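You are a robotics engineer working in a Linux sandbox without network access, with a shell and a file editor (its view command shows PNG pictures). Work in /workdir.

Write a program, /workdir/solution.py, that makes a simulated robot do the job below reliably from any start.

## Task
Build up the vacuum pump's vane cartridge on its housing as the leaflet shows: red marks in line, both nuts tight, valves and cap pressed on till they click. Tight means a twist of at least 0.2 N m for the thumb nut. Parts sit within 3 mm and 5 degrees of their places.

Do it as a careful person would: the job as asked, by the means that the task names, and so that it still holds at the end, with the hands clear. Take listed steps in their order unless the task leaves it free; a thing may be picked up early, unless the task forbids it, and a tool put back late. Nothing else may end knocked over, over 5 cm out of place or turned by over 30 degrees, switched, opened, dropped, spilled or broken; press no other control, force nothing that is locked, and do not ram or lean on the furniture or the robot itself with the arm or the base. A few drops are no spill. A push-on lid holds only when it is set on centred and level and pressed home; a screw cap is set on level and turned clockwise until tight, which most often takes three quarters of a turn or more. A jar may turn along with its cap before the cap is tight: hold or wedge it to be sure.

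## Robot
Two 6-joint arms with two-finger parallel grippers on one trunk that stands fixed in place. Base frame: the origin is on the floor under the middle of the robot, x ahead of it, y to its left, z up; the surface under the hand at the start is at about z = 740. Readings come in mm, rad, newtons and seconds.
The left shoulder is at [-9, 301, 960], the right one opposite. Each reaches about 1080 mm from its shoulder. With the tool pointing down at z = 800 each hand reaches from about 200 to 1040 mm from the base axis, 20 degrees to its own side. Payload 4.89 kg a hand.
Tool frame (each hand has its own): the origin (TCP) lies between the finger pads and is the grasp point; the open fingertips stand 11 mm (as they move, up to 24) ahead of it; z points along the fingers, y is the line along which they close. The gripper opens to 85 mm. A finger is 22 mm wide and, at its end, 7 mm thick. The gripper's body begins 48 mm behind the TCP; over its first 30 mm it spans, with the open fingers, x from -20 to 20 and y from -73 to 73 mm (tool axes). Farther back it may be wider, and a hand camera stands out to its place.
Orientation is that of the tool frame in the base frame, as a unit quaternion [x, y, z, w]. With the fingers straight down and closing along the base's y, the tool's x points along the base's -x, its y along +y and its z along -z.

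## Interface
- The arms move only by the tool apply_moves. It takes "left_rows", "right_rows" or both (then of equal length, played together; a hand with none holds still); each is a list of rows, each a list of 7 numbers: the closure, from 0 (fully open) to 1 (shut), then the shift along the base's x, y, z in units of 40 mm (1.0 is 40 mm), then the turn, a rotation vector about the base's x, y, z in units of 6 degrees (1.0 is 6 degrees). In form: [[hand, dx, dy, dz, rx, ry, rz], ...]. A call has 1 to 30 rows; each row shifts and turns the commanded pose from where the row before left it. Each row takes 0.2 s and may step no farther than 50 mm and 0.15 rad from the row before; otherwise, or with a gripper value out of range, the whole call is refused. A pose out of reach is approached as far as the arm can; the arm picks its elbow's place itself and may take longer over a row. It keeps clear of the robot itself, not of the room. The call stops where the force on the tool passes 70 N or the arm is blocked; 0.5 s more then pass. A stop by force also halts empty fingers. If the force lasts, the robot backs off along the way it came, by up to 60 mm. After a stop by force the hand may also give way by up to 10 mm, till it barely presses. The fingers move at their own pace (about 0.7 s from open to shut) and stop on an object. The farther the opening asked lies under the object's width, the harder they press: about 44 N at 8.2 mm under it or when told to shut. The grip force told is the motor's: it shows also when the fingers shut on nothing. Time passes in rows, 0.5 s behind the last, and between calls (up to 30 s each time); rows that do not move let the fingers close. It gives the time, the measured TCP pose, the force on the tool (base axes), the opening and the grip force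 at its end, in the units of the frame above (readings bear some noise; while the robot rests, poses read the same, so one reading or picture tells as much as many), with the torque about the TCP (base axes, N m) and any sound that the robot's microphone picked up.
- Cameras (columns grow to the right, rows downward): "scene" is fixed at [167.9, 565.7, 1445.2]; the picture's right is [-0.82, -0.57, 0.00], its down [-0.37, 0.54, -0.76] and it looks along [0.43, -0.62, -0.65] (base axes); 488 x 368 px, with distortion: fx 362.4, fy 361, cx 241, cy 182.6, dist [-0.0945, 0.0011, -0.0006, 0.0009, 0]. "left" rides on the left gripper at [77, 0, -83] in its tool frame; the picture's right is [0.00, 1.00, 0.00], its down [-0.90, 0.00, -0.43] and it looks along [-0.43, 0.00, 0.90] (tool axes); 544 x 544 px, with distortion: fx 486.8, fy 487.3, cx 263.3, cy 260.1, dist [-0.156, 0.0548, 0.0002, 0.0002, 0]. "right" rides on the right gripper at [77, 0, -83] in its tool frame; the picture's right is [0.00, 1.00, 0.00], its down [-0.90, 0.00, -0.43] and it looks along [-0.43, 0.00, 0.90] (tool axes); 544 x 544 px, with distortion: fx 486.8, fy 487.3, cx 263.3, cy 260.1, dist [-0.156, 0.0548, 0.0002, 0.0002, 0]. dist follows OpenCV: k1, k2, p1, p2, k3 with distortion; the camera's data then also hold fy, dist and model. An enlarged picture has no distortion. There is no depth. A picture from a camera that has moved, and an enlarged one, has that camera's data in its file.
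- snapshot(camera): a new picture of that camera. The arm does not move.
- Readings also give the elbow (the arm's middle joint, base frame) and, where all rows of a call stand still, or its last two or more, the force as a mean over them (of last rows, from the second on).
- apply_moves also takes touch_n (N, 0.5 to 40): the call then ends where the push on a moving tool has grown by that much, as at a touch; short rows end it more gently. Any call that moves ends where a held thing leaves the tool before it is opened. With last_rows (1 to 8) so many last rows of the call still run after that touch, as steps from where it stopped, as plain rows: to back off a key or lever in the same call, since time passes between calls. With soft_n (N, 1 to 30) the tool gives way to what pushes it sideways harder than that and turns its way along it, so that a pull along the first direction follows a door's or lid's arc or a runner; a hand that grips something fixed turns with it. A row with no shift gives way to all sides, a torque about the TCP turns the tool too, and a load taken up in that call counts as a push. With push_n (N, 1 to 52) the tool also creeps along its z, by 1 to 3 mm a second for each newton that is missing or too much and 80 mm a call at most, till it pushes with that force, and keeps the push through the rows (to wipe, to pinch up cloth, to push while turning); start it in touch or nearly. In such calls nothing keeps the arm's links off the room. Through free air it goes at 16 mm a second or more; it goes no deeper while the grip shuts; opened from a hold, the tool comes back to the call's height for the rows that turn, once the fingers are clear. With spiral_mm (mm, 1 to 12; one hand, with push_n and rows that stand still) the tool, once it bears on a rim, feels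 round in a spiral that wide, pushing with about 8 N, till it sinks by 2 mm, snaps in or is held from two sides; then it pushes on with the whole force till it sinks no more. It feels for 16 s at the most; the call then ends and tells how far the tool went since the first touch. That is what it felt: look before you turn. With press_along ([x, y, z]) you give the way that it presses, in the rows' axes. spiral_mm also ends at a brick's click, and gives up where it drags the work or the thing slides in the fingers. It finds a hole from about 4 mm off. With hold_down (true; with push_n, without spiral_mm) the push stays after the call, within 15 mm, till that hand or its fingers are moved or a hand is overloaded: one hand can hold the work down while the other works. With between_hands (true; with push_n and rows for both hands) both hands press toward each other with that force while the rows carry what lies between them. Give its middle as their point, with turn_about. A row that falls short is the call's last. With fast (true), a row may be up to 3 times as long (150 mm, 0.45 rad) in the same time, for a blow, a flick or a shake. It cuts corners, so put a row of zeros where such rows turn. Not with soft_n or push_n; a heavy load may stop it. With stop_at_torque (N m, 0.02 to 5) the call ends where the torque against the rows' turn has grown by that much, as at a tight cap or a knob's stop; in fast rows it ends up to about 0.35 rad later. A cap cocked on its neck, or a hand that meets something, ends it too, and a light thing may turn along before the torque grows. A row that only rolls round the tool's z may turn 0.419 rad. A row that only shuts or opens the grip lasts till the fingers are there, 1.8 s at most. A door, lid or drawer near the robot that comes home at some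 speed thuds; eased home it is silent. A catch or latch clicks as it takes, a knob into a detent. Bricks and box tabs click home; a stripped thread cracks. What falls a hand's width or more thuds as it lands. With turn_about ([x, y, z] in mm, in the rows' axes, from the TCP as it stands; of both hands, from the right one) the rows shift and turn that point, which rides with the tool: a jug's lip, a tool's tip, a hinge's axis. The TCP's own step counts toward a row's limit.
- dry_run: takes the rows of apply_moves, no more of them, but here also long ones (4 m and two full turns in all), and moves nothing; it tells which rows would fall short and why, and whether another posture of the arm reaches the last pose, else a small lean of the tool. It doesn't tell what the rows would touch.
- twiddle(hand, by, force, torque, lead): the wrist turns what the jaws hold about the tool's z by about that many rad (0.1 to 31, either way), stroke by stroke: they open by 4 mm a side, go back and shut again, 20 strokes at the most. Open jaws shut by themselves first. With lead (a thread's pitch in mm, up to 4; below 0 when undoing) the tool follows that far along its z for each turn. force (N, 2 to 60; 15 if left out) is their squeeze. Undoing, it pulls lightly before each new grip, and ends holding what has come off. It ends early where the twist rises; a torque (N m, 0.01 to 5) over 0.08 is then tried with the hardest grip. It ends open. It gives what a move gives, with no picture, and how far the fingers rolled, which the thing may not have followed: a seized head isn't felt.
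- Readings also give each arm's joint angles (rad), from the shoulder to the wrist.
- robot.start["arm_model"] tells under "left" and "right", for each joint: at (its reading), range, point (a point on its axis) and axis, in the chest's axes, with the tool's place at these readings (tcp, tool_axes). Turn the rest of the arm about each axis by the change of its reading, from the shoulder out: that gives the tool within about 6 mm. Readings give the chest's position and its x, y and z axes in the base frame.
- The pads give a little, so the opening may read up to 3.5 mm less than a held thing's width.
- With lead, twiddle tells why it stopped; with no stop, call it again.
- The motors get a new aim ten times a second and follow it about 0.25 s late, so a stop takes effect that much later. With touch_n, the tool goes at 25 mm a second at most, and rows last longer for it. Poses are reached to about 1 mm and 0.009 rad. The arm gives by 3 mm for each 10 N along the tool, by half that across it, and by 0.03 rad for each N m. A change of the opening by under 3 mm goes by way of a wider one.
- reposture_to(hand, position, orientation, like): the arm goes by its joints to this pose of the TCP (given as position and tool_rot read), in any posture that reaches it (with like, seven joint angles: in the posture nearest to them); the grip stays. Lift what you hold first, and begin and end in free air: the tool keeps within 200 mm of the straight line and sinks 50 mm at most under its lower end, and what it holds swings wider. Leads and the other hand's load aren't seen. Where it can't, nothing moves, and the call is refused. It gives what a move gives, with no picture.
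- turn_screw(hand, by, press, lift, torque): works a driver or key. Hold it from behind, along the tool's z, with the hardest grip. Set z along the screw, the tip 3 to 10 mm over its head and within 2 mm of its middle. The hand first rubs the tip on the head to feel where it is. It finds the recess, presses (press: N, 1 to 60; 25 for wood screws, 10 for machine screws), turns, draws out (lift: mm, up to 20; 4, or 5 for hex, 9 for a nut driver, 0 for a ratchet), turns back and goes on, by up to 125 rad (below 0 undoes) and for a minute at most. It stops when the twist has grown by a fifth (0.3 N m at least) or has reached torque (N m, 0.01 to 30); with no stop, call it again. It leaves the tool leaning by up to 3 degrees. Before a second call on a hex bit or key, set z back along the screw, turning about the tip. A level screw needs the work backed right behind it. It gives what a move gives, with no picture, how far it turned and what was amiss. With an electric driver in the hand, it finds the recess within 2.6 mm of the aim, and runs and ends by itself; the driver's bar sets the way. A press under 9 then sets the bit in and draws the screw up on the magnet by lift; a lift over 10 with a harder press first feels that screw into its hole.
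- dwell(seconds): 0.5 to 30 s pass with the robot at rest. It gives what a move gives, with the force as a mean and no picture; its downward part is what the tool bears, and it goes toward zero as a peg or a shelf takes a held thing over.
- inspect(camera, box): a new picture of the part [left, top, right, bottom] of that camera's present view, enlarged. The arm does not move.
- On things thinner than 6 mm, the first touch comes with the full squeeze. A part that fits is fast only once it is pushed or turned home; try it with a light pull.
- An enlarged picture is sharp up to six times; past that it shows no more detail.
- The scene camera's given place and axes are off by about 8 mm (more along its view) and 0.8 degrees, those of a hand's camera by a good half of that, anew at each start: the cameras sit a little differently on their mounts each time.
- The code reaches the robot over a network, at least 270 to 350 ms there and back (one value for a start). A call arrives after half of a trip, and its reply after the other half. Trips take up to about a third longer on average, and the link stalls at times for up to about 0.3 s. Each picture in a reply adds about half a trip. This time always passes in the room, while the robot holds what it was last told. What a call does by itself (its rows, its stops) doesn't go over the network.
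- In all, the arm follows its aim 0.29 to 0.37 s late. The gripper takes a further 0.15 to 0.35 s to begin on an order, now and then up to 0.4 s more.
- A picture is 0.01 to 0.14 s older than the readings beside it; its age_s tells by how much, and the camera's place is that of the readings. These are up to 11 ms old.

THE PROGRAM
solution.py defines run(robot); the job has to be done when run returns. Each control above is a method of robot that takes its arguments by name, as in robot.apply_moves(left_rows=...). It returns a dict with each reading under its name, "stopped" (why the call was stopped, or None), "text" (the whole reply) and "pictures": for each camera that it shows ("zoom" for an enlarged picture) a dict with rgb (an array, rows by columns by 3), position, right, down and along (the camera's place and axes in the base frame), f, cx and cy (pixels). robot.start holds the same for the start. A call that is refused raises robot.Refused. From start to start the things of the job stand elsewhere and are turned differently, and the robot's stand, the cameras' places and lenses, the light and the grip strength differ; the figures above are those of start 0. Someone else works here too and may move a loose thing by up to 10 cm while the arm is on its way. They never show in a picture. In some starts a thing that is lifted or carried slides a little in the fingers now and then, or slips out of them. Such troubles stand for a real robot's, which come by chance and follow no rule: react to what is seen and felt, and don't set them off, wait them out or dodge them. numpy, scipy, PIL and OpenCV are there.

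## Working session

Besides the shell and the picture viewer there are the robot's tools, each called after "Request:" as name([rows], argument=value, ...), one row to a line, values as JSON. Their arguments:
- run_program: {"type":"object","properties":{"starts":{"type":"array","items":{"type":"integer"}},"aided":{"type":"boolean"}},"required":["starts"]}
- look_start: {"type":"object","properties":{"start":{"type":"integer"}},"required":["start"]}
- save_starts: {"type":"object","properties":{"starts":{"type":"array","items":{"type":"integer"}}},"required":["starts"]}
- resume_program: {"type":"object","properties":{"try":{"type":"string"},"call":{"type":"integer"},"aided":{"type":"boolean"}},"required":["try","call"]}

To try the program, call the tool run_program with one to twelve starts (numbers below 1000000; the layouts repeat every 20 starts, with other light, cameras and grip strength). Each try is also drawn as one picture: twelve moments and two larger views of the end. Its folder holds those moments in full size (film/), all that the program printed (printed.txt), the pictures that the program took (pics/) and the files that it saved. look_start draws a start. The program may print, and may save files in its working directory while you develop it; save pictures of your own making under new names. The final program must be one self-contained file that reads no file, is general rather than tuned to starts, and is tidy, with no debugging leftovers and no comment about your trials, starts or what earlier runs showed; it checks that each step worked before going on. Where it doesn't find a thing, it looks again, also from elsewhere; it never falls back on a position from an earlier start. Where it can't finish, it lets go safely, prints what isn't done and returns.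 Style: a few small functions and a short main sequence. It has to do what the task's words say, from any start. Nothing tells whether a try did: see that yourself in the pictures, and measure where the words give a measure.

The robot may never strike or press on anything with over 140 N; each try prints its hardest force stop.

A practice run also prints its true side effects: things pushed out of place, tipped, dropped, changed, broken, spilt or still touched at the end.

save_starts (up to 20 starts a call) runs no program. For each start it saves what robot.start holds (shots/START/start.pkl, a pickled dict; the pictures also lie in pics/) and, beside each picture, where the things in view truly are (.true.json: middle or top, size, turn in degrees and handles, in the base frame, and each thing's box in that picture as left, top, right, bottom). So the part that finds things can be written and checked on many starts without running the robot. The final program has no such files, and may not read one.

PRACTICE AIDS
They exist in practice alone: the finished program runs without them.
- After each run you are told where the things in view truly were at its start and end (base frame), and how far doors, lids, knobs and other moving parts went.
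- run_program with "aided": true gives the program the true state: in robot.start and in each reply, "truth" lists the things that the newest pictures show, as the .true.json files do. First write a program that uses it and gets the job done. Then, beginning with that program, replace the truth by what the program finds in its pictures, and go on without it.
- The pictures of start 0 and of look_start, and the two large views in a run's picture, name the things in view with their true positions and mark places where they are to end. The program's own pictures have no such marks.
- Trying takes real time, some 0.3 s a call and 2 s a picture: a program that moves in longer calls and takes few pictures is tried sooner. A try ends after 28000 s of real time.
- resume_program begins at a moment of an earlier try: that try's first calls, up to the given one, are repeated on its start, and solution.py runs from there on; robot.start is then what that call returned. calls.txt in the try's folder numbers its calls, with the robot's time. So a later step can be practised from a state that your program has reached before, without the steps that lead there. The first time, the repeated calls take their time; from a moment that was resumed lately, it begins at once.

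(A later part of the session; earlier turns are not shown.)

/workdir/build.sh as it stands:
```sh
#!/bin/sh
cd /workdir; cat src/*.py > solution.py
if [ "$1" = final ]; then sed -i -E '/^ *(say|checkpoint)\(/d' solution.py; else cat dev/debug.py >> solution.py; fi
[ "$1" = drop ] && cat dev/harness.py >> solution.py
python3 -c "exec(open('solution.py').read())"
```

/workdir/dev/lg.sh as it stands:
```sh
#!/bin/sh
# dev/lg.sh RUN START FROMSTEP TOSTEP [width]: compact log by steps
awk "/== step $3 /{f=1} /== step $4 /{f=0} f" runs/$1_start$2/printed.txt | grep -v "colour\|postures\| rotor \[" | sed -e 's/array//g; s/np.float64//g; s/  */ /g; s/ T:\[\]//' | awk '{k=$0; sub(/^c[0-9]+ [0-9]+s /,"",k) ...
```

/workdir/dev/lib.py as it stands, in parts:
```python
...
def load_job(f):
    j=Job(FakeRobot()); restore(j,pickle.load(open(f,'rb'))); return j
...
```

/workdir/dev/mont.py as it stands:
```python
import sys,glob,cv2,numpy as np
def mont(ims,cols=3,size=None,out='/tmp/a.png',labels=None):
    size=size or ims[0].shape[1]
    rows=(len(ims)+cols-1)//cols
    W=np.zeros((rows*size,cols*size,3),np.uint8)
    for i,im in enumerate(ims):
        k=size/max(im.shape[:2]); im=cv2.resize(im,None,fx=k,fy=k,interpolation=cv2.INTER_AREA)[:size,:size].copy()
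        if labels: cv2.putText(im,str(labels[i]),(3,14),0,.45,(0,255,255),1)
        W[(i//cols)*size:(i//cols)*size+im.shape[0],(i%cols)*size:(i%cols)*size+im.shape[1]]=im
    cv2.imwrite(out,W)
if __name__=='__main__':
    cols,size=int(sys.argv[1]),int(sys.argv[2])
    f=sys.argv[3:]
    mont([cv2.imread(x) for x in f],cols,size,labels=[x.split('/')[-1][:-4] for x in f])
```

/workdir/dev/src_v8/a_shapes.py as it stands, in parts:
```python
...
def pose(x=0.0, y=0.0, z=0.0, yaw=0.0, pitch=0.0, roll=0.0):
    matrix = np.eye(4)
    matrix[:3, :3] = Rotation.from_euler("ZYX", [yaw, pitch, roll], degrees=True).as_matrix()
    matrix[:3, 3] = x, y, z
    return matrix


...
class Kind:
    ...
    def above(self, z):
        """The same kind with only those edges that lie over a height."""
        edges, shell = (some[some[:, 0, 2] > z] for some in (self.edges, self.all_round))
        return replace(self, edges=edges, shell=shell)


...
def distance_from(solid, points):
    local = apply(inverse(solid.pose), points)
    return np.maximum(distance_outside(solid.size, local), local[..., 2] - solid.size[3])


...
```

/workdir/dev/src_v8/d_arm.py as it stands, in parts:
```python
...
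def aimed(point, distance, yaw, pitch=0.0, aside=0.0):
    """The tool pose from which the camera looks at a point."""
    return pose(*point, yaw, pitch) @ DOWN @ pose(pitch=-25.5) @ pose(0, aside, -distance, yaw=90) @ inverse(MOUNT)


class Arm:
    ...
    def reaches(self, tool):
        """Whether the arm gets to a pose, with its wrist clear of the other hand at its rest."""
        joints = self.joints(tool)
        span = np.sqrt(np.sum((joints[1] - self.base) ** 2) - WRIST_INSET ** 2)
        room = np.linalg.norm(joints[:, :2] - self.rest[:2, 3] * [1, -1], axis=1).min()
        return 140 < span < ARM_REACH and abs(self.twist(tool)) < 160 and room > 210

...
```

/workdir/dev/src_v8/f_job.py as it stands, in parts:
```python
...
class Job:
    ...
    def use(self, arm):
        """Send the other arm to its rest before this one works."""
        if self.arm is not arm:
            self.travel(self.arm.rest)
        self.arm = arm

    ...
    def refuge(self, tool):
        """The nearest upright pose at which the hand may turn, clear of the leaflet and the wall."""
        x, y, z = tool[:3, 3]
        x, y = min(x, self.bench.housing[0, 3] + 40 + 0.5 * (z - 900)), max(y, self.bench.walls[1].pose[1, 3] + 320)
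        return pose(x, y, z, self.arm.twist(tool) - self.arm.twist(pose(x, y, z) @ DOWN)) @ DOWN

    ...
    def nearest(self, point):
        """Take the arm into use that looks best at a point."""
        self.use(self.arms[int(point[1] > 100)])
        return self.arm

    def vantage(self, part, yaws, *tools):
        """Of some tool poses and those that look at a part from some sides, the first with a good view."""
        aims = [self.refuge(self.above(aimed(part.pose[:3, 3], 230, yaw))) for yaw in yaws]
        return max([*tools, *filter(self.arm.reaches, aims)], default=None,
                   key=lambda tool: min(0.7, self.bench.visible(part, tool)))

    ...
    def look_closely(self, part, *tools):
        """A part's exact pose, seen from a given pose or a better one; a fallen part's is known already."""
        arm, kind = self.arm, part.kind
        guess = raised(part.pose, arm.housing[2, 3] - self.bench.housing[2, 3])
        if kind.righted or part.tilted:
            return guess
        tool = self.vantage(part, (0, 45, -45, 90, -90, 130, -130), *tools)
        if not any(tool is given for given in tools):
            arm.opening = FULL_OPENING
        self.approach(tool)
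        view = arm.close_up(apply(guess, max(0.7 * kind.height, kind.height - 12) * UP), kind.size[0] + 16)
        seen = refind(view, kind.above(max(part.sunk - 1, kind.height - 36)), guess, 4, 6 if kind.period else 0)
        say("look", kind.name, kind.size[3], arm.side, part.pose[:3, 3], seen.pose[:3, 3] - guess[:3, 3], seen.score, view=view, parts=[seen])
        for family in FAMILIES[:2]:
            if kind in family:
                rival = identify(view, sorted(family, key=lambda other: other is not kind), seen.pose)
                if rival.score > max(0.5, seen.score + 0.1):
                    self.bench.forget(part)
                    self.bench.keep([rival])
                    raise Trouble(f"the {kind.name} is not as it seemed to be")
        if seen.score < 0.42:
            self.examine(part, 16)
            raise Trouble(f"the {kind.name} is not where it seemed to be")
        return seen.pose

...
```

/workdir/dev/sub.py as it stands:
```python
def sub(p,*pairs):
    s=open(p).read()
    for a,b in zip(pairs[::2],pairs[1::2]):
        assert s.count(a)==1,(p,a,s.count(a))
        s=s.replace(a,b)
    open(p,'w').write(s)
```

```bash
cd /workdir; dev/lg.sh 022 1016 1 2 190 | head -30; for d in runs/022_*; do echo "$d: $(grep -h ' housing ' $d/printed.txt | head -2 | sed -E 's/^c[0-9]+ [0-9]+s //; s/ +/ /g' | cut -c1-50 | tr '\n' '|')"; grep -v '^c[0-9]\|^\.\.\.' $d/printed.txt | sort | uniq -c | cut -c1-120; done
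```

```text
c72 130s == step 1 tall rotor 
c75 138s plan (17.7, 17.7, 17.7, 23.8) [776.36 226.37 739.76] 18.29 left plain direct 
c77 141s look tall rotor 23.80 left [776.36 226.37 739.76] [0.2 0.29 0. ] 0.68 [v3]
c80 146s gripped 35.90 free 0 room 6.00 grip [ 0. -0. 34.93] 0 48.40 slip [ 1.46 0.59 -0.18] 
c81 150s ! apply_moves stopped in row 17 (left hand): the held thing left the tool; the commanded pose is now the measured one [('heard', 'thud')] 
the tall rotor has left the fingers
c81 150s recover [816.3 -58.3 914.9] 25.00 
c85 157s check tall rotor False [0. 0. 1.33] 0.18 0.13 [v4]
the tall rotor is no longer there
c95 183s recover [ 451.1 -369.9 1078.8] 85.10 
the tall rotor is no longer there
c112 218s recover [825.2 49.6 907.6] 85.10 
the tall rotor is no longer there
c130 259s recover [824.4 48.6 906.6] 85.10 
the tall rotor is no longer there
c148 299s recover [824. 48.5 906.1] 85.10 
the tall rotor is no longer there
c166 339s recover [825.6 49.7 908. ] 85.10 
the tall rotor is no longer there
c184 379s recover [824.8 51.1 905.4] 85.10 
the tall rotor is no longer there
c202 419s recover [823.1 49.7 906.3] 85.10 
the tall rotor is no longer there
c220 459s recover [825.1 51.7 907.3] 85.10 
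the tall rotor is no longer there
c238 498s recover [824.8 49.4 904.4] 85.10 
the tall rotor is no longer there
c256 539s recover [824.9 49. 905.4] 85.10 
the tall rotor is no longer there
c274 578s recover [824.9 49. 906.6] 85.10 
runs/022_start1015: right housing [815.82 -59.51 779.87] -89.98 0.75 [|left housing [816.02 -59.6 779.93] -89.91 0.73 [-0|
      1 the fingers missed the spacer collar
runs/022_start1016: right housing [816.04 -59.63 779.76] -89.93 0.76 [|left housing [816.03 -59.7 780.15] -90.03 0.74 [-0|
      1 Stopped, as the tall rotor could not be set in its place. Not done: tall rotor, tall stator, tall vane, tall van
      1 the tall rotor has left the fingers
     15 the tall rotor is no longer there
runs/022_start160: right housing [715.96 -60.06 779.16] -90.07 0.70 [|left housing [716.08 -59.82 780.04] -90.20 0.78 [0|
      1 the short rotor has left the fingers
runs/022_start182: right housing [716.23 -59.69 779.72] -89.87 0.76 [|left housing [716.08 -59.53 779.45] -89.93 0.79 [-|
      1 the shaft seal is not where it seemed to be
      2 the tall rotor has left the fingers
      2 the tall vane has left the fingers
      1 the tall vane is not where it seemed to be
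runs/022_start185: right housing [715.82 -59.7 779.61] -89.96 0.76 [ |left housing [715.99 -59.54 779.83] -89.92 0.80 [-|
runs/022_start186: right housing [715.73 -59.71 779.5 ] -90.01 0.72 [|left housing [715.72 -59.59 779.6 ] -89.90 0.75 [ |
      1 the short vane has left the fingers
      1 the tall rotor is not where it seemed to be
runs/022_start187: right housing [ 715.91 -159.89 779.17] -90.00 0.75|left housing [ 715.96 -159.84 779.7 ] -89.95 0.80 |
      1 the tall stator is not where it seemed to be
runs/022_start188: right housing [716.09 -59.88 779.8 ] -90.01 0.77 [|left housing [716.09 -59.94 779.42] -89.90 0.75 [ |
runs/022_start190: right housing [715.96 -59.65 779.75] -90.03 0.76 [|left housing [715.86 -59.79 779.64] -90.06 0.71 [-|
      1 the fingers met something beside the spacer collar
runs/022_start191: right housing [ 715.95 -109.71 779.02] -89.94 0.73|left housing [ 715.74 -109.98 779.43] -90.00 0.76 |
runs/022_start193: right housing [716.22 -59.85 779.47] -90.06 0.76 [|left housing [716.14 -60.01 780.07] -90.02 0.80 [ |
runs/022_start199: right housing [ 715.98 -109.47 779.59] -89.77 0.76|left housing [ 716.2 -109.55 779.29] -89.87 0.75 [|
      1 the end cover has left the fingers
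      1 the short rotor has left the fingers
```

```bash
cd /workdir && dev/lg.sh 022 160 15 17 150 | grep -v "! twiddle"
```

```text
c364 767s == step 15 thumb nut 
c366 772s plan (12.45, 12.45, 12.45, 15) [ 769.89 -391.34 739.16] -0.00 right plain direct 
c368 775s look thumb nut 15 right [ 769.89 -391.34 739.16] [ 0.48 -0.08 0. ] 0.69 [v37]
c371 781s gripped 23.10 free 0 room 6.00 grip [ 0. -0. 29.91] 0 37.90 slip [-0.55 -0.6 -0.66] 
c374 786s HARNESS slid 23.40 
c380 797s off by [0.86 0.55 0.4 ] [-0.09 -0.14 0.14] 
c381 799s lowered 3.60 
c382 805s wiggled [0.19 0.39 3.5 ] [0.22 0.05 0.14] 
c384 819s wiggled [0.19 0.29 3.3 ] [0.22 0.05 0.14] 
c387 886s twiddled 879.90 None 18.50 
c388 946s twiddled 877.70 None 15.71 
c389 981s twiddled 875.70 the twist at the wrist rose to the torque asked for 4.26 
c392 986s check thumb nut True [-0.38 0.07 0.32] 0.00 0.82 [v38]
c392 986s == step 16 thumb nut 
c398 999s examined thumb nut [500.87 -74.87 746.66] 8 15 [501. -74.85 746.66] 0 0.99 [e398]
c398 999s plan (12.45, 12.45, 12.45, 15) [501. -74.85 739.16] 44.33 right plain direct 
c400 1006s look thumb nut 15 right [501. -74.85 739.16] [0.15 0.29 0. ] 0.71 [v39]
c403 1011s gripped 23.10 free 0 room 6.00 grip [ 0. -0. 29.91] 0 37.90 slip [ 0.77 1.11 -0.06] 
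c405 1016s off by [-0.28 -0.12 -0.2 ] [0.23 0.03 0.01] 
c406 1018s lowered 1.60 
c406 1018s HARNESS not turned 
c410 1023s check thumb nut False [-0.15 0.26 6.62] 0.00 0.80 [v40]
c412 1026s plan (12.45, 12.45, 12.45, 15) [716.17 -96.92 857.77] -90.07 right plain direct 
c414 1029s look thumb nut 15 right [716.17 -96.92 857.77] [0.23 0.15 0. ] 0.77 [v41]
c417 1035s gripped 23.30 free 0 room 6.00 grip [ 0. 0. 29.91] 0 37.90 slip [ 0.04 -0.97 -0.88] 
c418 1036s lowered 0.62 
c419 1098s twiddled 884.50 None 18.33 
c420 1160s twiddled 883.30 None 15.71 
c421 1197s twiddled 882.90 the twist at the wrist rose to the torque asked for 5.15 
c424 1201s check thumb nut True [-0.14 -0.04 0.55] 0.00 0.85 [v42]
```

```bash
cd /workdir && export OMP_NUM_THREADS=1 OPENBLAS_NUM_THREADS=1; cat > /tmp/t.py <<'E'
exec(open('dev/lib.py').read())
for run in ('022_start1016',):
    j = load_job(sorted(glob.glob(f'runs/{run}/state_*.pkl'))[1]); b = j.bench
    print(run, b.housing[:3, 3], 'walls', b.walls[0].pose[0, 3] - 100, b.walls[1].pose[1, 3] + 100)
    ys = range(400, -620, -40); print('    ', *[f'{y:4d}' for y in ys])
    for x in range(1050, 300, -50):
        row = []
        for y in ys:
            s = ''
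            for arm in j.arms[::-1]:
                j.arm = arm
                s += str(sum(any(arm.reaches(j.refuge(j.above(aimed([x, y, 740], 230, yaw)))) for yaw in yaws) for yaws in ((-90, -130, -50), (0, -25, 25), (90, 130, 50))))
            row.append(('#' if distance_from(b.leaflet, np.array([x, y, 745.])) < 0 else ' ') + s + ' ')
        print(f'{x:4d}', *row)
E
python3 /tmp/t.py
```

```text
022_start1016 [816.04 -59.63 779.76] walls 1144.0 -592.0
      400  360  320  280  240  200  160  120   80   40    0  -40  -80 -120 -160 -200 -240 -280 -320 -360 -400 -440 -480 -520 -560 -600
1050  30   30   30   30   30   30   30  #30  #30  #30  #22  #03  #03  #03  #03  #03  #03   03   03   03   03   03   03   03   03   03 
1000  30   30   30   30   30   30   30  #30  #30  #30  #22  #03  #03  #03  #03  #03  #03   03   03   03   03   03   03   03   03   03 
 950  30   30   30   30   30   30   30  #30  #30  #30  #22  #03  #03  #03  #03  #03  #03   03   03   03   03   03   03   03   03   03 
 900  30   30   30   30   30   30   30   30   30   30   22   03   03   03   03   03   03   03   03   03   03   03   03   03   03   03 
 850  30   30   30   30   30   30   30   30   30   32   33   23   03   03   03   03   03   03   03   03   03   03   03   03   03   03 
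 800  30   30   30   30   30   30   30   32   33   33   33   33   33   23   03   03   03   03   03   03   03   03   03   03   03   03 
 750  30   30   30   30   30   30   32   33   33   33   33   33   33   33   23   03   03   03   03   03   03   03   03   03   03   03 
 700  30   30   30   30   32   33   33   33   33   33   33   33   33   33   33   33   23   03   03   03   03   03   03   03   03   03 
 650  30   30   30   31   32   33   33   33   33   33   33   33   33   33   33   33   23   13   03   03   03   03   03   03   03   03 
 600  30   30   30   30   31   33   33   33   33   33   33   33   33   33   33   33   13   03   03   03   03   03   03   03   03   03 
 550  30   30   30   30   30   31   33   33   33   33   33   33   33   33   33   13   03   03   03   03   03   03   03   03   03   03 
 500  30   30   30   30   30   30   32   33   33   33   33   33   33   33   23   03   03   03   03   03   03   03   03   03   03   03 
 450  30   30   30   30   30   30   32   33   33   33   33   33   33   33   23   03   03   03   03   03   03   03   03   03   03   03 
 400  30   30   30   30   30   30   32   33   33   33   33   33   33   33   23   03   03   03   03   03   03   03   03   03   03   03 
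 350  30   30   30   30   30   32   33   33   33   33   33   33   33   33   33   23   03   03   03   03   03   03   03   03   03   03 
```

```bash
cd /workdir && python3 - <<'E'
exec(open('dev/sub.py').read())
sub('src/f_job.py', '''        """Take the arm into use that looks best at a point."""
        self.use(self.arms[int(point[1] > 100)])
''', '''        """Take the arm into use that looks best at a point; far out, each reaches only its own side."""
        self.use(self.arms[int(point[1] > (100 if point[0] < 740 else 0))])
''', '''        if kind.righted or part.tilted:
            return guess
        tool = self.vantage(part, (0, 45, -45, 90, -90, 130, -130), *tools)
''', '''        tool = self.vantage(part, (0, 45, -45, 90, -90, 130, -130), *tools)
        if kind.righted or part.tilted or tool is None:
            return guess
''')
E
dev/lg.sh 022 1015 13 15 170 | head -40; dev/lg.sh 022 190 13 15 170 | head -40
```

```text
c287 650s == step 13 spacer collar 
c289 654s plan (8, 8, 8, 10) [ 723.53 -212.88 739.87] -0.00 right plain direct 
c291 657s look spacer collar 10 right [ 723.53 -212.88 739.87] [ 0.53 -0. 0. ] 0.85 [v30]
c294 662s gripped 4.90 free 0 room 6.00 grip [ 0. 0. 26.18] 0 29.00 slip [-0.27 0.09 -0.65] 
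the fingers missed the spacer collar
c294 662s recover [ 723.8 -212.6 765.5] 4.90 
c298 668s search spacer collar [((8, 8, 8, 10), ([ 957., -323., 740.]), 0.75), ((8, 8, 8, 10), ([ 767., -175., 740.]), 0.71)] [[654.0, -205.0, 745.0]] [v31]
c304 682s examined spacer collar [ 957.26 -323.41 744.87] 8 10 [ 958.01 -323.44 744.87] 0 1.14 [e304]
c304 682s plan (8, 8, 8, 10) [ 958.01 -323.44 739.87] 166.94 right plain direct 
c306 688s look spacer collar 10 right [ 958.01 -323.44 739.87] [ 0.03 -0.15 0. ] 0.90 [v32]
c309 694s gripped 16.00 free 0 room 6.00 grip [ 0. -0. 26.18] 0 29.00 slip [-0.77 0.41 0.75] 
c311 701s off by [-0.2 -0.22 0.5 ] [ 0.22 0.12 -0.09] 
c312 704s lowered -1.20 
c316 710s check spacer collar True [ 0.2 -0.01 -0.27] 0.00 0.67 [v33]
c316 710s == step 14 spacer collar 
c322 724s examined spacer collar [ 767.09 -174.57 744.87] 8 10 [ 767.36 -174.42 744.87] 0 1.14 [e322]
c322 724s plan (8, 8, 8, 10) [ 767.36 -174.42 739.87] -117.87 right plain direct 
c324 730s look spacer collar 10 right [ 767.36 -174.42 739.87] [ 0.17 -0.11 0. ] 0.87 [v34]
c327 736s gripped 14.70 free 0 room 6.00 grip [ 0. 0. 26.18] 0 29.00 slip [0.21 0.02 0.95] 
c331 744s off by [-0.25 0.18 0.5 ] [ 0.26 -0.2 0.04] 
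c332 747s lowered -0.10 
c336 754s check spacer collar True [ 0.41 -0.18 -0.1 ] 0.00 0.78 [v35]
c283 603s == step 13 spacer collar 
c285 607s plan (8, 8, 8, 10) [ 552.58 -353.76 739.75] -0.00 right plain direct 
c287 609s look spacer collar 10 right [ 552.58 -353.76 739.75] [0.77 0.3 0. ] 0.77 [v29]
c290 614s gripped 16.30 free 0 room 6.00 grip [ 0. -0. 26.18] 0 29.00 slip [ 0.56 0.51 -1.24] 
c296 625s off by [-0.29 0.6 0.5 ] [-0.01 -0.11 0.22] 
c297 628s lowered -0.01 
c301 634s check spacer collar True [-0.67 0.08 -0.15] 0.00 0.61 [v30]
c301 634s == step 14 spacer collar 
c307 647s examined spacer collar [661.48 -70.99 744.75] 8 10 [661.45 -71.01 744.75] 0 1.09 [e307]
c307 647s plan (8, 8, 8, 10) [661.45 -71.01 739.75] -43.95 left plain direct 
c310 660s look spacer collar 10 left [661.45 -71.01 739.75] [0.28 0.1 0. ] 0.83 [v31]
the fingers met something beside the spacer collar
c314 672s recover [660. -71.6 775.5] 29.30 
c318 681s check spacer collar False [ 0.7 -0.25 -0.25] 0.00 0.26 [v32]
c325 698s examined spacer collar [661.45 -71.01 744.75] 8 10 [661.54 -70.92 744.75] 0 1.10 [e325]
c325 698s plan (8, 8, 8, 10) [661.54 -70.92 739.75] -148.20 right None None 
c325 698s drag spacer collar [661.54 -70.92 739.75] [657.39 -70.55 773.68] [-44.51 -6.65 0. ] 
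c327 733s look spacer collar 10 right [661.54 -70.92 739.75] [-0.04 -0.09 0. ] 0.88 [v33]
c331 743s dragged [-43.05 -4.86 0.12] 
c334 747s search spacer collar [((8, 8, 8, 10), ([618., -77., 740.]), 0.72)] [] [v34]
c340 760s examined spacer collar [617.9 -77.13 744.75] 8 10 [618.33 -76.89 744.75] 0 1.12 [e340]
c340 760s plan (8, 8, 8, 10) [618.33 -76.89 739.75] 91.56 right plain direct 
c342 766s look spacer collar 10 right [618.33 -76.89 739.75] [0.48 0.21 0. ] 0.85 [v35]
c345 771s gripped 16.10 free 0 room 6.00 grip [ 0. -0. 26.18] 0 29.00 slip [ 0.36 1.21 -1.14] 
c349 778s off by [0.3 0.46 0.2 ] [0.23 0.03 0.09] 
c350 781s lowered 0.10 
c354 787s check spacer collar True [-0.08 0.27 -0.68] 0.00 0.60 [v36]
```

```bash
cd /workdir && ./build.sh
```

```text
(no output)
```

Request:
run_program(starts=[1016,201,203,204,209,212,214,215,216,217,218,224])

```text
start 1016: the program ran to its end; ended at 1182 s after 420 calls; force stops 0; side effects: none; picture: runs/023_start1016/film.png
truly, at the start (base frame, mm): shaft seal middle [596.0, -224.0, 744.0], turned -13.0 degrees; tall rotor middle [776.0, 227.0, 752.0], turned 18.0 degrees; tall stator middle [690.0, -123.0, 752.0], turned -69.0 degrees; tall vane middle [828.0, -206.0, 764.0], turned -90.0 degrees; tall vane middle [828.0, -242.0, 764.0], turned -90.0 degrees; short rotor middle [571.0, 30.0, 748.0], turned -85.0 degrees; short stator middle [660.0, 134.0, 748.0], turned -118.0 degrees; short vane middle [662.0, -222.0, 748.0], turned 155.0 degrees; short vane middle [898.0, -128.0, 748.0], turned 6.0 degrees; middle plate middle [779.0, 65.0, 745.0], turned 77.0 degrees; end cover middle [559.0, -98.0, 749.0], turned -124.0 degrees; dowel pin middle [864.0, -224.0, 794.0], turned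 -90.0 degrees; spacer collar middle [676.0, -260.0, 745.0], turned -167.0 degrees; dowel pin middle [864.0, -296.0, 794.0], turned -90.0 degrees; spacer collar middle [929.0, -355.0, 745.0], turned 162.0 degrees; thumb nut middle [646.0, 44.0, 747.0], turned 140.0 degrees
truly, at the end (base frame, mm): tall stator middle [816.0, -60.0, 792.0], turned -90.0 degrees; short stator middle [816.0, -60.0, 822.0], turned -90.0 degrees; middle plate middle [816.0, -59.0, 809.0], turned -90.0 degrees; end cover middle [816.0, -60.0, 839.0], turned -90.0 degrees; dowel pin middle [796.0, -34.0, 810.0], turned -70.0 degrees; spacer collar middle [817.0, -23.0, 847.0], turned -166.0 degrees; dowel pin middle [795.0, -86.0, 810.0], turned -80.0 degrees; spacer collar middle [816.0, -97.0, 847.0], turned 168.0 degrees; thumb nut middle [816.0, -23.0, 859.0], turned 92.0 degrees; exhaust valve middle [835.0, -43.0, 848.0], turned 162.0 degrees; thumb nut middle [816.0, -97.0, 859.0], turned -133.0 degrees; exhaust valve middle [835.0, -77.0, 848.0], turned 112.0 degrees; bearing cap middle [816.0, -60.0, 848.0], turned 82.0 degrees; spreader disc middle [676.0, 400.0, 745.0], turned -90.0 degrees; brass strainer middle [676.0, 495.0, 745.0], turned -90.0 degrees
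 lowered 1.61 
c382 1104s   ! apply_moves  [('heard', 'snap')] 
c382 1104s pressed 22 871.10 True 
c386 1113s check bearing cap True [ 0.46 -0.17  0.56] 0.00 0.92 [v40]
c386 1113s rotor [-0.14  0.56] -0.02 
c386 1113s == step 18 exhaust valve 
c388 1118s plan (7, 7, 7, 12) [ 606.91 -413.76  739.76] -0.00 right plain direct 
c390 1122s look exhaust valve 12 right [ 606.91 -413.76  739.76] [ 0.55 -0.03  0.  ] 0.95 [v41]
c394 1128s gripped 13.50 free 0 room 6.00 grip [ 7.   0.  30.2] 0 27.00 slip [-0.41 -0.38  0.04] 
c397 1137s off by [-0.27  0.24 -0.4 ] [ 0.11 -0.    0.31] 
c398 1139s lowered 1.60 
c399 1141s   ! apply_moves  [('heard', 'snap')] 
c399 1141s pressed 22 872.40 True 
c403 1147s check exhaust valve True [0.49 0.11 0.06] 0.00 0.95 [v42]
c403 1147s rotor [-0.14  0.56] -0.02 
c403 1147s == step 19 exhaust valve 
c405 1152s plan (7, 7, 7, 12) [ 859.85 -396.88  739.76] -0.00 right plain direct 
c407 1155s look exhaust valve 12 right [ 859.85 -396.88  739.76] [0.21 0.18 0.  ] 0.97 [v43]
c410 1160s gripped 13.40 free 0 room 6.00 grip [ 7.   0.  30.2] 0 27.00 slip [ 0.5   0.24 -0.36] 
c413 1167s off by [0.46 0.03 0.  ] [-0.11 -0.01 -0.06] 
c414 1169s lowered 0.60 
c415 1171s   ! apply_moves  [('heard', 'snap')] 
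c415 1171s pressed 22 871.20 True 
c419 1177s check exhaust valve True [0.64 0.05 0.32] 0.00 0.94 [v44]
c419 1177s rotor [-0.14  0.56] -0.02 
c420 1182s cpu 28.46 
............................................................................................................................................................................................................................................................................................................................................................................................................................................................................................................................................................................................................................................................................................................................................................................................................................................................................................................................................................................................................................................................................................................................................

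start 201: the program ran to its end; ended at 1376 s after 478 calls; force stops 0; side effects: none; picture: runs/023_start201/film.png
truly, at the start (base frame, mm): shaft seal middle [511.0, 52.0, 744.0], turned -141.0 degrees; tall rotor middle [698.0, 191.0, 752.0], turned -34.0 degrees; tall stator middle [625.0, 95.0, 752.0], turned 154.0 degrees; tall vane middle [728.0, -206.0, 764.0], turned -90.0 degrees; tall vane middle [728.0, -242.0, 764.0], turned -90.0 degrees; short rotor middle [716.0, 271.0, 748.0], turned -143.0 degrees; short stator middle [600.0, 207.0, 748.0], turned 88.0 degrees; short vane middle [649.0, -221.0, 748.0], turned 38.0 degrees; short vane middle [711.0, -121.0, 760.0], turned 88.0 degrees; middle plate middle [746.0, 74.0, 745.0], turned 77.0 degrees; end cover middle [597.0, -81.0, 749.0], turned -57.0 degrees; dowel pin middle [764.0, -224.0, 794.0], turned -90.0 degrees; spacer collar middle [495.0, 147.0, 745.0], turned 174.0 degrees; dowel pin middle [764.0, -296.0, 794.0], turned -90.0 degrees; spacer collar middle [802.0, -131.0, 745.0], turned -57.0 degrees; thumb nut middle [585.0, -356.0, 747.0], turned -56.0 degrees
truly, at the end (base frame, mm): tall stator middle [716.0, -60.0, 792.0], turned -90.0 degrees; short stator middle [716.0, -60.0, 822.0], turned -90.0 degrees; middle plate middle [716.0, -60.0, 809.0], turned -90.0 degrees; end cover middle [716.0, -60.0, 839.0], turned -90.0 degrees; dowel pin middle [696.0, -34.0, 810.0], turned -70.0 degrees; spacer collar middle [717.0, -97.0, 847.0], turned -179.0 degrees; dowel pin middle [696.0, -86.0, 810.0], turned -80.0 degrees; spacer collar middle [715.0, -23.0, 847.0], turned -68.0 degrees; thumb nut middle [716.0, -23.0, 859.0], turned -46.0 degrees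; exhaust valve middle [735.0, -77.0, 848.0], turned 108.0 degrees; thumb nut middle [716.0, -97.0, 859.0], turned 178.0 degrees; exhaust valve middle [735.0, -43.0, 848.0], turned 0.0 degrees; bearing cap middle [716.0, -60.0, 848.0], turned -63.0 degrees; paper cartridge middle [676.0, 400.0, 766.0], turned -90.0 degrees
41 1300s lowered 1.40 
c442 1302s   ! apply_moves  [('heard', 'snap')] 
c442 1302s pressed 22 868.00 True 
c446 1310s check bearing cap True [ 0.25 -0.04  0.54] 0.00 0.97 [v43]
c446 1310s rotor [0.02 0.26] 0.07 
c446 1310s == step 18 exhaust valve 
c448 1316s plan (7, 7, 7, 12) [ 690.33 -159.75  739.86] -0.00 right plain direct 
c450 1321s look exhaust valve 12 right [ 690.33 -159.75  739.86] [ 0.22 -0.38  0.  ] 0.98 [v44]
c453 1326s gripped 14.10 free 0 room 6.00 grip [ 7.  -0.  30.2] 0 27.00 slip [ 0.61 -0.25 -0.66] 
c455 1332s off by [-0.16  0.28  0.88] [-0.23 -0.11  0.22] 
c456 1334s lowered -0.40 
c457 1336s   ! apply_moves  [('heard', 'snap')] 
c457 1336s pressed 22 867.30 True 
c461 1342s check exhaust valve True [ 0.08  0.11 -0.17] 0.00 0.92 [v45]
c461 1342s rotor [0.02 0.26] 0.07 
c461 1342s == step 19 exhaust valve 
c463 1346s plan (7, 7, 7, 12) [637.79   6.12 739.86] -0.00 right plain direct 
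c465 1349s look exhaust valve 12 right [637.79   6.12 739.86] [0.01 0.43 0.  ] 0.96 [v46]
c468 1354s gripped 13.80 free 0 room 5.42 grip [ 7.  -0.  30.2] 0 27.00 slip [ 0.4  -0.63 -0.16] 
c471 1361s off by [ 0.44  0.16 -0.68] [0.34 0.13 0.04] 
c472 1363s lowered 1.50 
c473 1366s   ! apply_moves  [('heard', 'snap')] 
c473 1366s pressed 22 872.20 True 
c477 1372s check exhaust valve True [-0.01  0.21  0.07] 0.00 0.93 [v47]
c477 1372s rotor [0.02 0.26] 0.07 
c478 1376s cpu 44.30 
............................................................................................................................................................................................................................................................................................................................................................................................................................................................................................................................................................................................................................................................................................................................................................................................................................................................................................................................................................................................................................................................................................................................................

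start 203: the program ran to its end; ended at 1246 s after 452 calls; force stops 0; side effects: none; picture: runs/023_start203/film.png
truly, at the start (base frame, mm): shaft seal middle [802.0, -173.0, 744.0], turned 113.0 degrees; tall rotor middle [553.0, 241.0, 752.0], turned 148.0 degrees; tall stator middle [607.0, 116.0, 752.0], turned -117.0 degrees; tall vane middle [728.0, -206.0, 764.0], turned -90.0 degrees; tall vane middle [728.0, -242.0, 764.0], turned -90.0 degrees; short rotor middle [418.0, 7.0, 748.0], turned 120.0 degrees; short stator middle [684.0, 261.0, 748.0], turned -80.0 degrees; short vane middle [609.0, 33.0, 748.0], turned 173.0 degrees; short vane middle [618.0, -385.0, 748.0], turned -127.0 degrees; middle plate middle [732.0, 139.0, 745.0], turned -83.0 degrees; end cover middle [539.0, -260.0, 749.0], turned 90.0 degrees; dowel pin middle [764.0, -224.0, 794.0], turned -90.0 degrees; spacer collar middle [567.0, -30.0, 745.0], turned -11.0 degrees; dowel pin middle [764.0, -296.0, 794.0], turned -90.0 degrees; spacer collar middle [516.0, -127.0, 745.0], turned -140.0 degrees; thumb nut middle [800.0, -17.0, 747.0], turned -38.0 degrees
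truly, at the end (base frame, mm): tall stator middle [716.0, -60.0, 792.0], turned -90.0 degrees; short stator middle [716.0, -60.0, 822.0], turned -90.0 degrees; short vane middle [716.0, -75.0, 822.0], turned -90.0 degrees; middle plate middle [716.0, -60.0, 809.0], turned -90.0 degrees; end cover middle [716.0, -60.0, 839.0], turned -90.0 degrees; dowel pin middle [695.0, -34.0, 810.0], turned -69.0 degrees; spacer collar middle [715.0, -23.0, 847.0], turned -40.0 degrees; dowel pin middle [696.0, -86.0, 810.0], turned -79.0 degrees; spacer collar middle [716.0, -97.0, 847.0], turned -144.0 degrees; thumb nut middle [716.0, -23.0, 859.0], turned -85.0 degrees; exhaust valve middle [735.0, -77.0, 848.0], turned -39.0 degrees; thumb nut middle [716.0, -97.0, 859.0], turned -153.0 degrees; exhaust valve middle [735.0, -43.0, 848.0], turned 80.0 degrees; bearing cap middle [716.0, -60.0, 848.0], turned 21.0 degrees; spreader disc middle [576.0, 400.0, 745.0], turned -90.0 degrees; brass strainer middle [576.0, 495.0, 745.0], turned -90.0 degrees
 ] [-0.    0.   -0.04] 
c409 1160s   ! apply_moves  [('heard', 'snap')] 
c409 1160s pressed 22 868.40 True 
c413 1168s check bearing cap True [-0.22 -0.48  0.03] 0.00 0.94 [v39]
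c413 1168s rotor [0.   0.51] 0.92 
c413 1168s == step 18 exhaust valve 
c415 1172s plan (7, 7, 7, 12) [ 375.49 -206.09  740.11] -0.00 right plain direct 
c417 1175s look exhaust valve 12 right [ 375.49 -206.09  740.11] [0.43 0.32 0.  ] 0.85 [v40]
c420 1180s gripped 13.80 free 0 room 6.00 grip [ 7.  -0.  30.2] 0 27.00 slip [ 0.02  0.45 -1.11] 
c426 1192s off by [-1.05  0.48  0.47] [ 0.22 -0.24 -0.1 ] 
c427 1194s lowered 0.30 
c428 1196s   ! apply_moves  [('heard', 'snap')] 
c428 1196s pressed 22 870.50 True 
c432 1202s check exhaust valve True [-0.19 -0.07 -0.21] 0.00 0.94 [v41]
c432 1202s rotor [0.   0.51] 0.92 
c432 1202s == step 19 exhaust valve 
c434 1207s plan (7, 7, 7, 12) [776.94 -77.12 740.11] -0.00 right plain direct 
c436 1213s look exhaust valve 12 right [776.94 -77.12 740.11] [0.16 0.49 0.  ] 0.98 [v42]
c442 1224s gripped 13.70 free 0 room 3.20 grip [ 7.   0.  30.2] 0 27.00 slip [-0.15  0.57 -0.31] 
c445 1231s off by [-0.02 -0.03  0.72] [-0.35  0.1  -0.01] 
c446 1233s lowered 0.40 
c447 1236s   ! apply_moves  [('heard', 'snap')] 
c447 1236s pressed 22 871.10 True 
c451 1242s check exhaust valve True [ 0.04 -0.03 -0.07] 0.00 0.95 [v43]
c451 1242s rotor [0.   0.51] 0.92 
c452 1246s cpu 33.15 
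............................................................................................................................................................................................................................................................................................................................................................................................................................................................................................................................................................................................................................................................................................................................................................................................................................................................................................................................................................................................................................................................................................................................................

start 204: the program ran to its end; ended at 1558 s after 575 calls; force stops 0; side effects: none; picture: runs/023_start204/film.png
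truly, at the start (base frame, mm): shaft seal middle [606.0, -105.0, 744.0], turned -81.0 degrees; tall rotor middle [726.0, 72.0, 752.0], turned -26.0 degrees; tall stator middle [972.0, 263.0, 752.0], turned 142.0 degrees; short rotor middle [772.0, 167.0, 748.0], turned -142.0 degrees; short stator middle [578.0, 74.0, 748.0], turned -176.0 degrees; short vane middle [765.0, -126.0, 748.0], turned 140.0 degrees; short vane middle [667.0, -4.0, 748.0], turned -62.0 degrees; middle plate middle [769.0, -201.0, 745.0], turned 87.0 degrees; end cover middle [533.0, -333.0, 749.0], turned -126.0 degrees; dowel pin middle [864.0, -224.0, 794.0], turned -90.0 degrees; spacer collar middle [756.0, -355.0, 745.0], turned 11.0 degrees; dowel pin middle [864.0, -296.0, 794.0], turned -90.0 degrees; spacer collar middle [781.0, -458.0, 745.0], turned -30.0 degrees; thumb nut middle [898.0, -180.0, 747.0], turned 150.0 degrees; exhaust valve middle [675.0, -211.0, 746.0], turned 84.0 degrees; thumb nut middle [912.0, -96.0, 747.0], turned -42.0 degrees
truly, at the end (base frame, mm): tall stator middle [816.0, -60.0, 792.0], turned -90.0 degrees; short rotor middle [816.0, -60.0, 822.0], turned -90.0 degrees; short stator middle [816.0, -60.0, 822.0], turned -90.0 degrees; middle plate middle [816.0, -60.0, 809.0], turned -90.0 degrees; end cover middle [816.0, -60.0, 839.0], turned -90.0 degrees; dowel pin middle [796.0, -34.0, 810.0], turned -69.0 degrees; spacer collar middle [816.0, -97.0, 847.0], turned 30.0 degrees; dowel pin middle [795.0, -86.0, 810.0], turned -80.0 degrees; spacer collar middle [816.0, -23.0, 847.0], turned 17.0 degrees; thumb nut middle [816.0, -23.0, 859.0], turned 128.0 degrees; exhaust valve middle [835.0, -43.0, 848.0], turned 84.0 degrees; thumb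 nut middle [816.0, -97.0, 859.0], turned 162.0 degrees; exhaust valve middle [835.0, -77.0, 848.0], turned -157.0 degrees; bearing cap middle [816.0, -60.0, 848.0], turned -26.0 degrees
 lowered 1.10 
c534 1480s   ! apply_moves  [('heard', 'snap')] 
c534 1480s pressed 22 868.80 True 
c538 1489s check bearing cap True [-0.11 -0.44  0.06] 0.00 0.93 [v48]
c538 1489s rotor [-0.24 -0.15] -0.21 
c538 1489s == step 18 exhaust valve 
c540 1493s plan (7, 7, 7, 12) [ 674.74 -211.01  739.31] -0.00 right plain direct 
c542 1496s look exhaust valve 12 right [ 674.74 -211.01  739.31] [0.48 0.22 0.  ] 0.95 [v49]
c547 1503s gripped 14.30 free 0 room 6.00 grip [ 7.   0.  30.2] 0 27.00 slip [-0.25 -0.09 -0.31] 
c552 1513s off by [-0.27  0.32 -0.8 ] [ 0.34 -0.   -0.14] 
c553 1515s lowered 0.60 
c554 1517s   ! apply_moves  [('heard', 'snap')] 
c554 1517s pressed 22 870.60 True 
c558 1523s check exhaust valve True [-0.22 -0.14 -0.39] 0.00 0.94 [v50]
c558 1523s rotor [-0.24 -0.15] -0.21 
c558 1523s == step 19 exhaust valve 
c560 1527s plan (7, 7, 7, 12) [691.15 -72.8  739.31] -0.00 right plain direct 
c562 1531s look exhaust valve 12 right [691.15 -72.8  739.31] [0.81 0.46 0.  ] 0.93 [v51]
c565 1535s gripped 13.50 free 0 room 6.00 grip [ 7.  -0.  30.2] 0 27.00 slip [-0.26 -0.45 -0.01] 
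c568 1542s off by [-0.48 -0.07 -0.5 ] [-0.23 -0.01 -0.09] 
c569 1544s lowered 0.70 
c570 1546s   ! apply_moves  [('heard', 'snap')] 
c570 1546s pressed 22 870.70 True 
c574 1553s check exhaust valve True [ 0.16  0.01 -0.13] 0.00 0.91 [v52]
c574 1553s rotor [-0.24 -0.15] -0.21 
c575 1558s cpu 52.33 
............................................................................................................................................................................................................................................................................................................................................................................................................................................................................................................................................................................................................................................................................................................................................................................................................................................................................................................................................................................................................................................................................................................................................

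start 209: the program ran to its end; ended at 1350 s after 475 calls; force stops 0; side effects: none; picture: runs/023_start209/film.png
truly, at the start (base frame, mm): shaft seal middle [665.0, -186.0, 744.0], turned 128.0 degrees; tall rotor middle [568.0, 284.0, 752.0], turned -25.0 degrees; tall stator middle [599.0, -75.0, 752.0], turned 94.0 degrees; tall vane middle [728.0, -206.0, 764.0], turned -90.0 degrees; tall vane middle [728.0, -242.0, 764.0], turned -90.0 degrees; short rotor middle [522.0, 177.0, 748.0], turned 87.0 degrees; short stator middle [813.0, 294.0, 748.0], turned -142.0 degrees; short vane middle [510.0, -438.0, 748.0], turned -33.0 degrees; short vane middle [678.0, -24.0, 760.0], turned -25.0 degrees; middle plate middle [726.0, 120.0, 745.0], turned -89.0 degrees; end cover middle [485.0, -187.0, 749.0], turned -24.0 degrees; dowel pin middle [764.0, -224.0, 794.0], turned -90.0 degrees; spacer collar middle [474.0, -297.0, 745.0], turned 81.0 degrees; dowel pin middle [764.0, -296.0, 794.0], turned -90.0 degrees; spacer collar middle [683.0, -334.0, 745.0], turned 158.0 degrees; thumb nut middle [856.0, -365.0, 747.0], turned -155.0 degrees
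truly, at the end (base frame, mm): tall stator middle [716.0, -59.0, 792.0], turned -90.0 degrees; short stator middle [716.0, -60.0, 822.0], turned -90.0 degrees; middle plate middle [716.0, -59.0, 809.0], turned -90.0 degrees; end cover middle [716.0, -60.0, 839.0], turned -90.0 degrees; dowel pin middle [696.0, -34.0, 810.0], turned -70.0 degrees; spacer collar middle [715.0, -23.0, 847.0], turned 81.0 degrees; dowel pin middle [696.0, -86.0, 810.0], turned 5.0 degrees; spacer collar middle [716.0, -97.0, 847.0], turned 162.0 degrees; thumb nut middle [716.0, -23.0, 859.0], turned -176.0 degrees; exhaust valve middle [735.0, -77.0, 848.0], turned -180.0 degrees; thumb nut middle [716.0, -97.0, 859.0], turned -164.0 degrees; exhaust valve middle [735.0, -43.0, 848.0], turned -19.0 degrees; bearing cap middle [716.0, -60.0, 848.0], turned -22.0 degrees; spreader disc middle [576.0, 400.0, 745.0], turned -90.0 degrees; brass strainer middle [576.0, 495.0, 745.0], turned -90.0 degrees; paper cartridge middle [676.0, 400.0, 766.0], turned -90.0 degrees
435 1267s lowered 1.00 
c436 1269s   ! apply_moves  [('heard', 'snap')] 
c436 1269s pressed 22 868.60 True 
c440 1278s check bearing cap True [0.21 0.25 0.39] 0.00 0.97 [v49]
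c440 1278s rotor [0.01 0.26] 1.50 
c440 1278s == step 18 exhaust valve 
c442 1282s plan (7, 7, 7, 12) [ 626.48 -164.58  739.66] -0.00 right plain direct 
c444 1286s look exhaust valve 12 right [ 626.48 -164.58  739.66] [-0.12  0.3   0.  ] 0.93 [v50]
c448 1292s gripped 13.60 free 0 room 6.00 grip [ 7.  -0.  30.2] 0 27.00 slip [-0.38  0.47 -0.15] 
c451 1299s off by [ 0.13 -0.06  0.01] [-0.11  0.12 -0.2 ] 
c452 1301s lowered 0.50 
c453 1303s   ! apply_moves  [('heard', 'snap')] 
c453 1303s pressed 22 871.00 True 
c457 1310s check exhaust valve True [-0.17  0.37  0.32] 0.00 0.86 [v51]
c457 1310s rotor [0.01 0.26] 1.50 
c457 1310s == step 19 exhaust valve 
c459 1316s plan (7, 7, 7, 12) [684.15  22.68 739.66] -0.00 right plain direct 
c461 1321s look exhaust valve 12 right [684.15  22.68 739.66] [-0.08  0.36  0.  ] 0.98 [v52]
c465 1327s gripped 13.90 free 0 room 5.09 grip [ 7.   0.  30.2] 0 27.00 slip [ 0.01 -0.05  0.25] 
c468 1335s off by [ 0.53 -0.19  0.43] [-0.01  0.23 -0.22] 
c469 1337s lowered 1.40 
c470 1340s   ! apply_moves  [('heard', 'snap')] 
c470 1340s pressed 22 872.10 True 
c474 1346s check exhaust valve True [0.06 0.44 0.45] 0.00 0.87 [v53]
c474 1346s rotor [0.01 0.26] 1.50 
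c475 1350s cpu 44.75 
............................................................................................................................................................................................................................................................................................................................................................................................................................................................................................................................................................................................................................................................................................................................................................................................................................................................................................................................................................................................................................................................................................................................................

start 212: the program ran to its end; ended at 1269 s after 452 calls; force stops 0; side effects: none; picture: runs/023_start212/film.png
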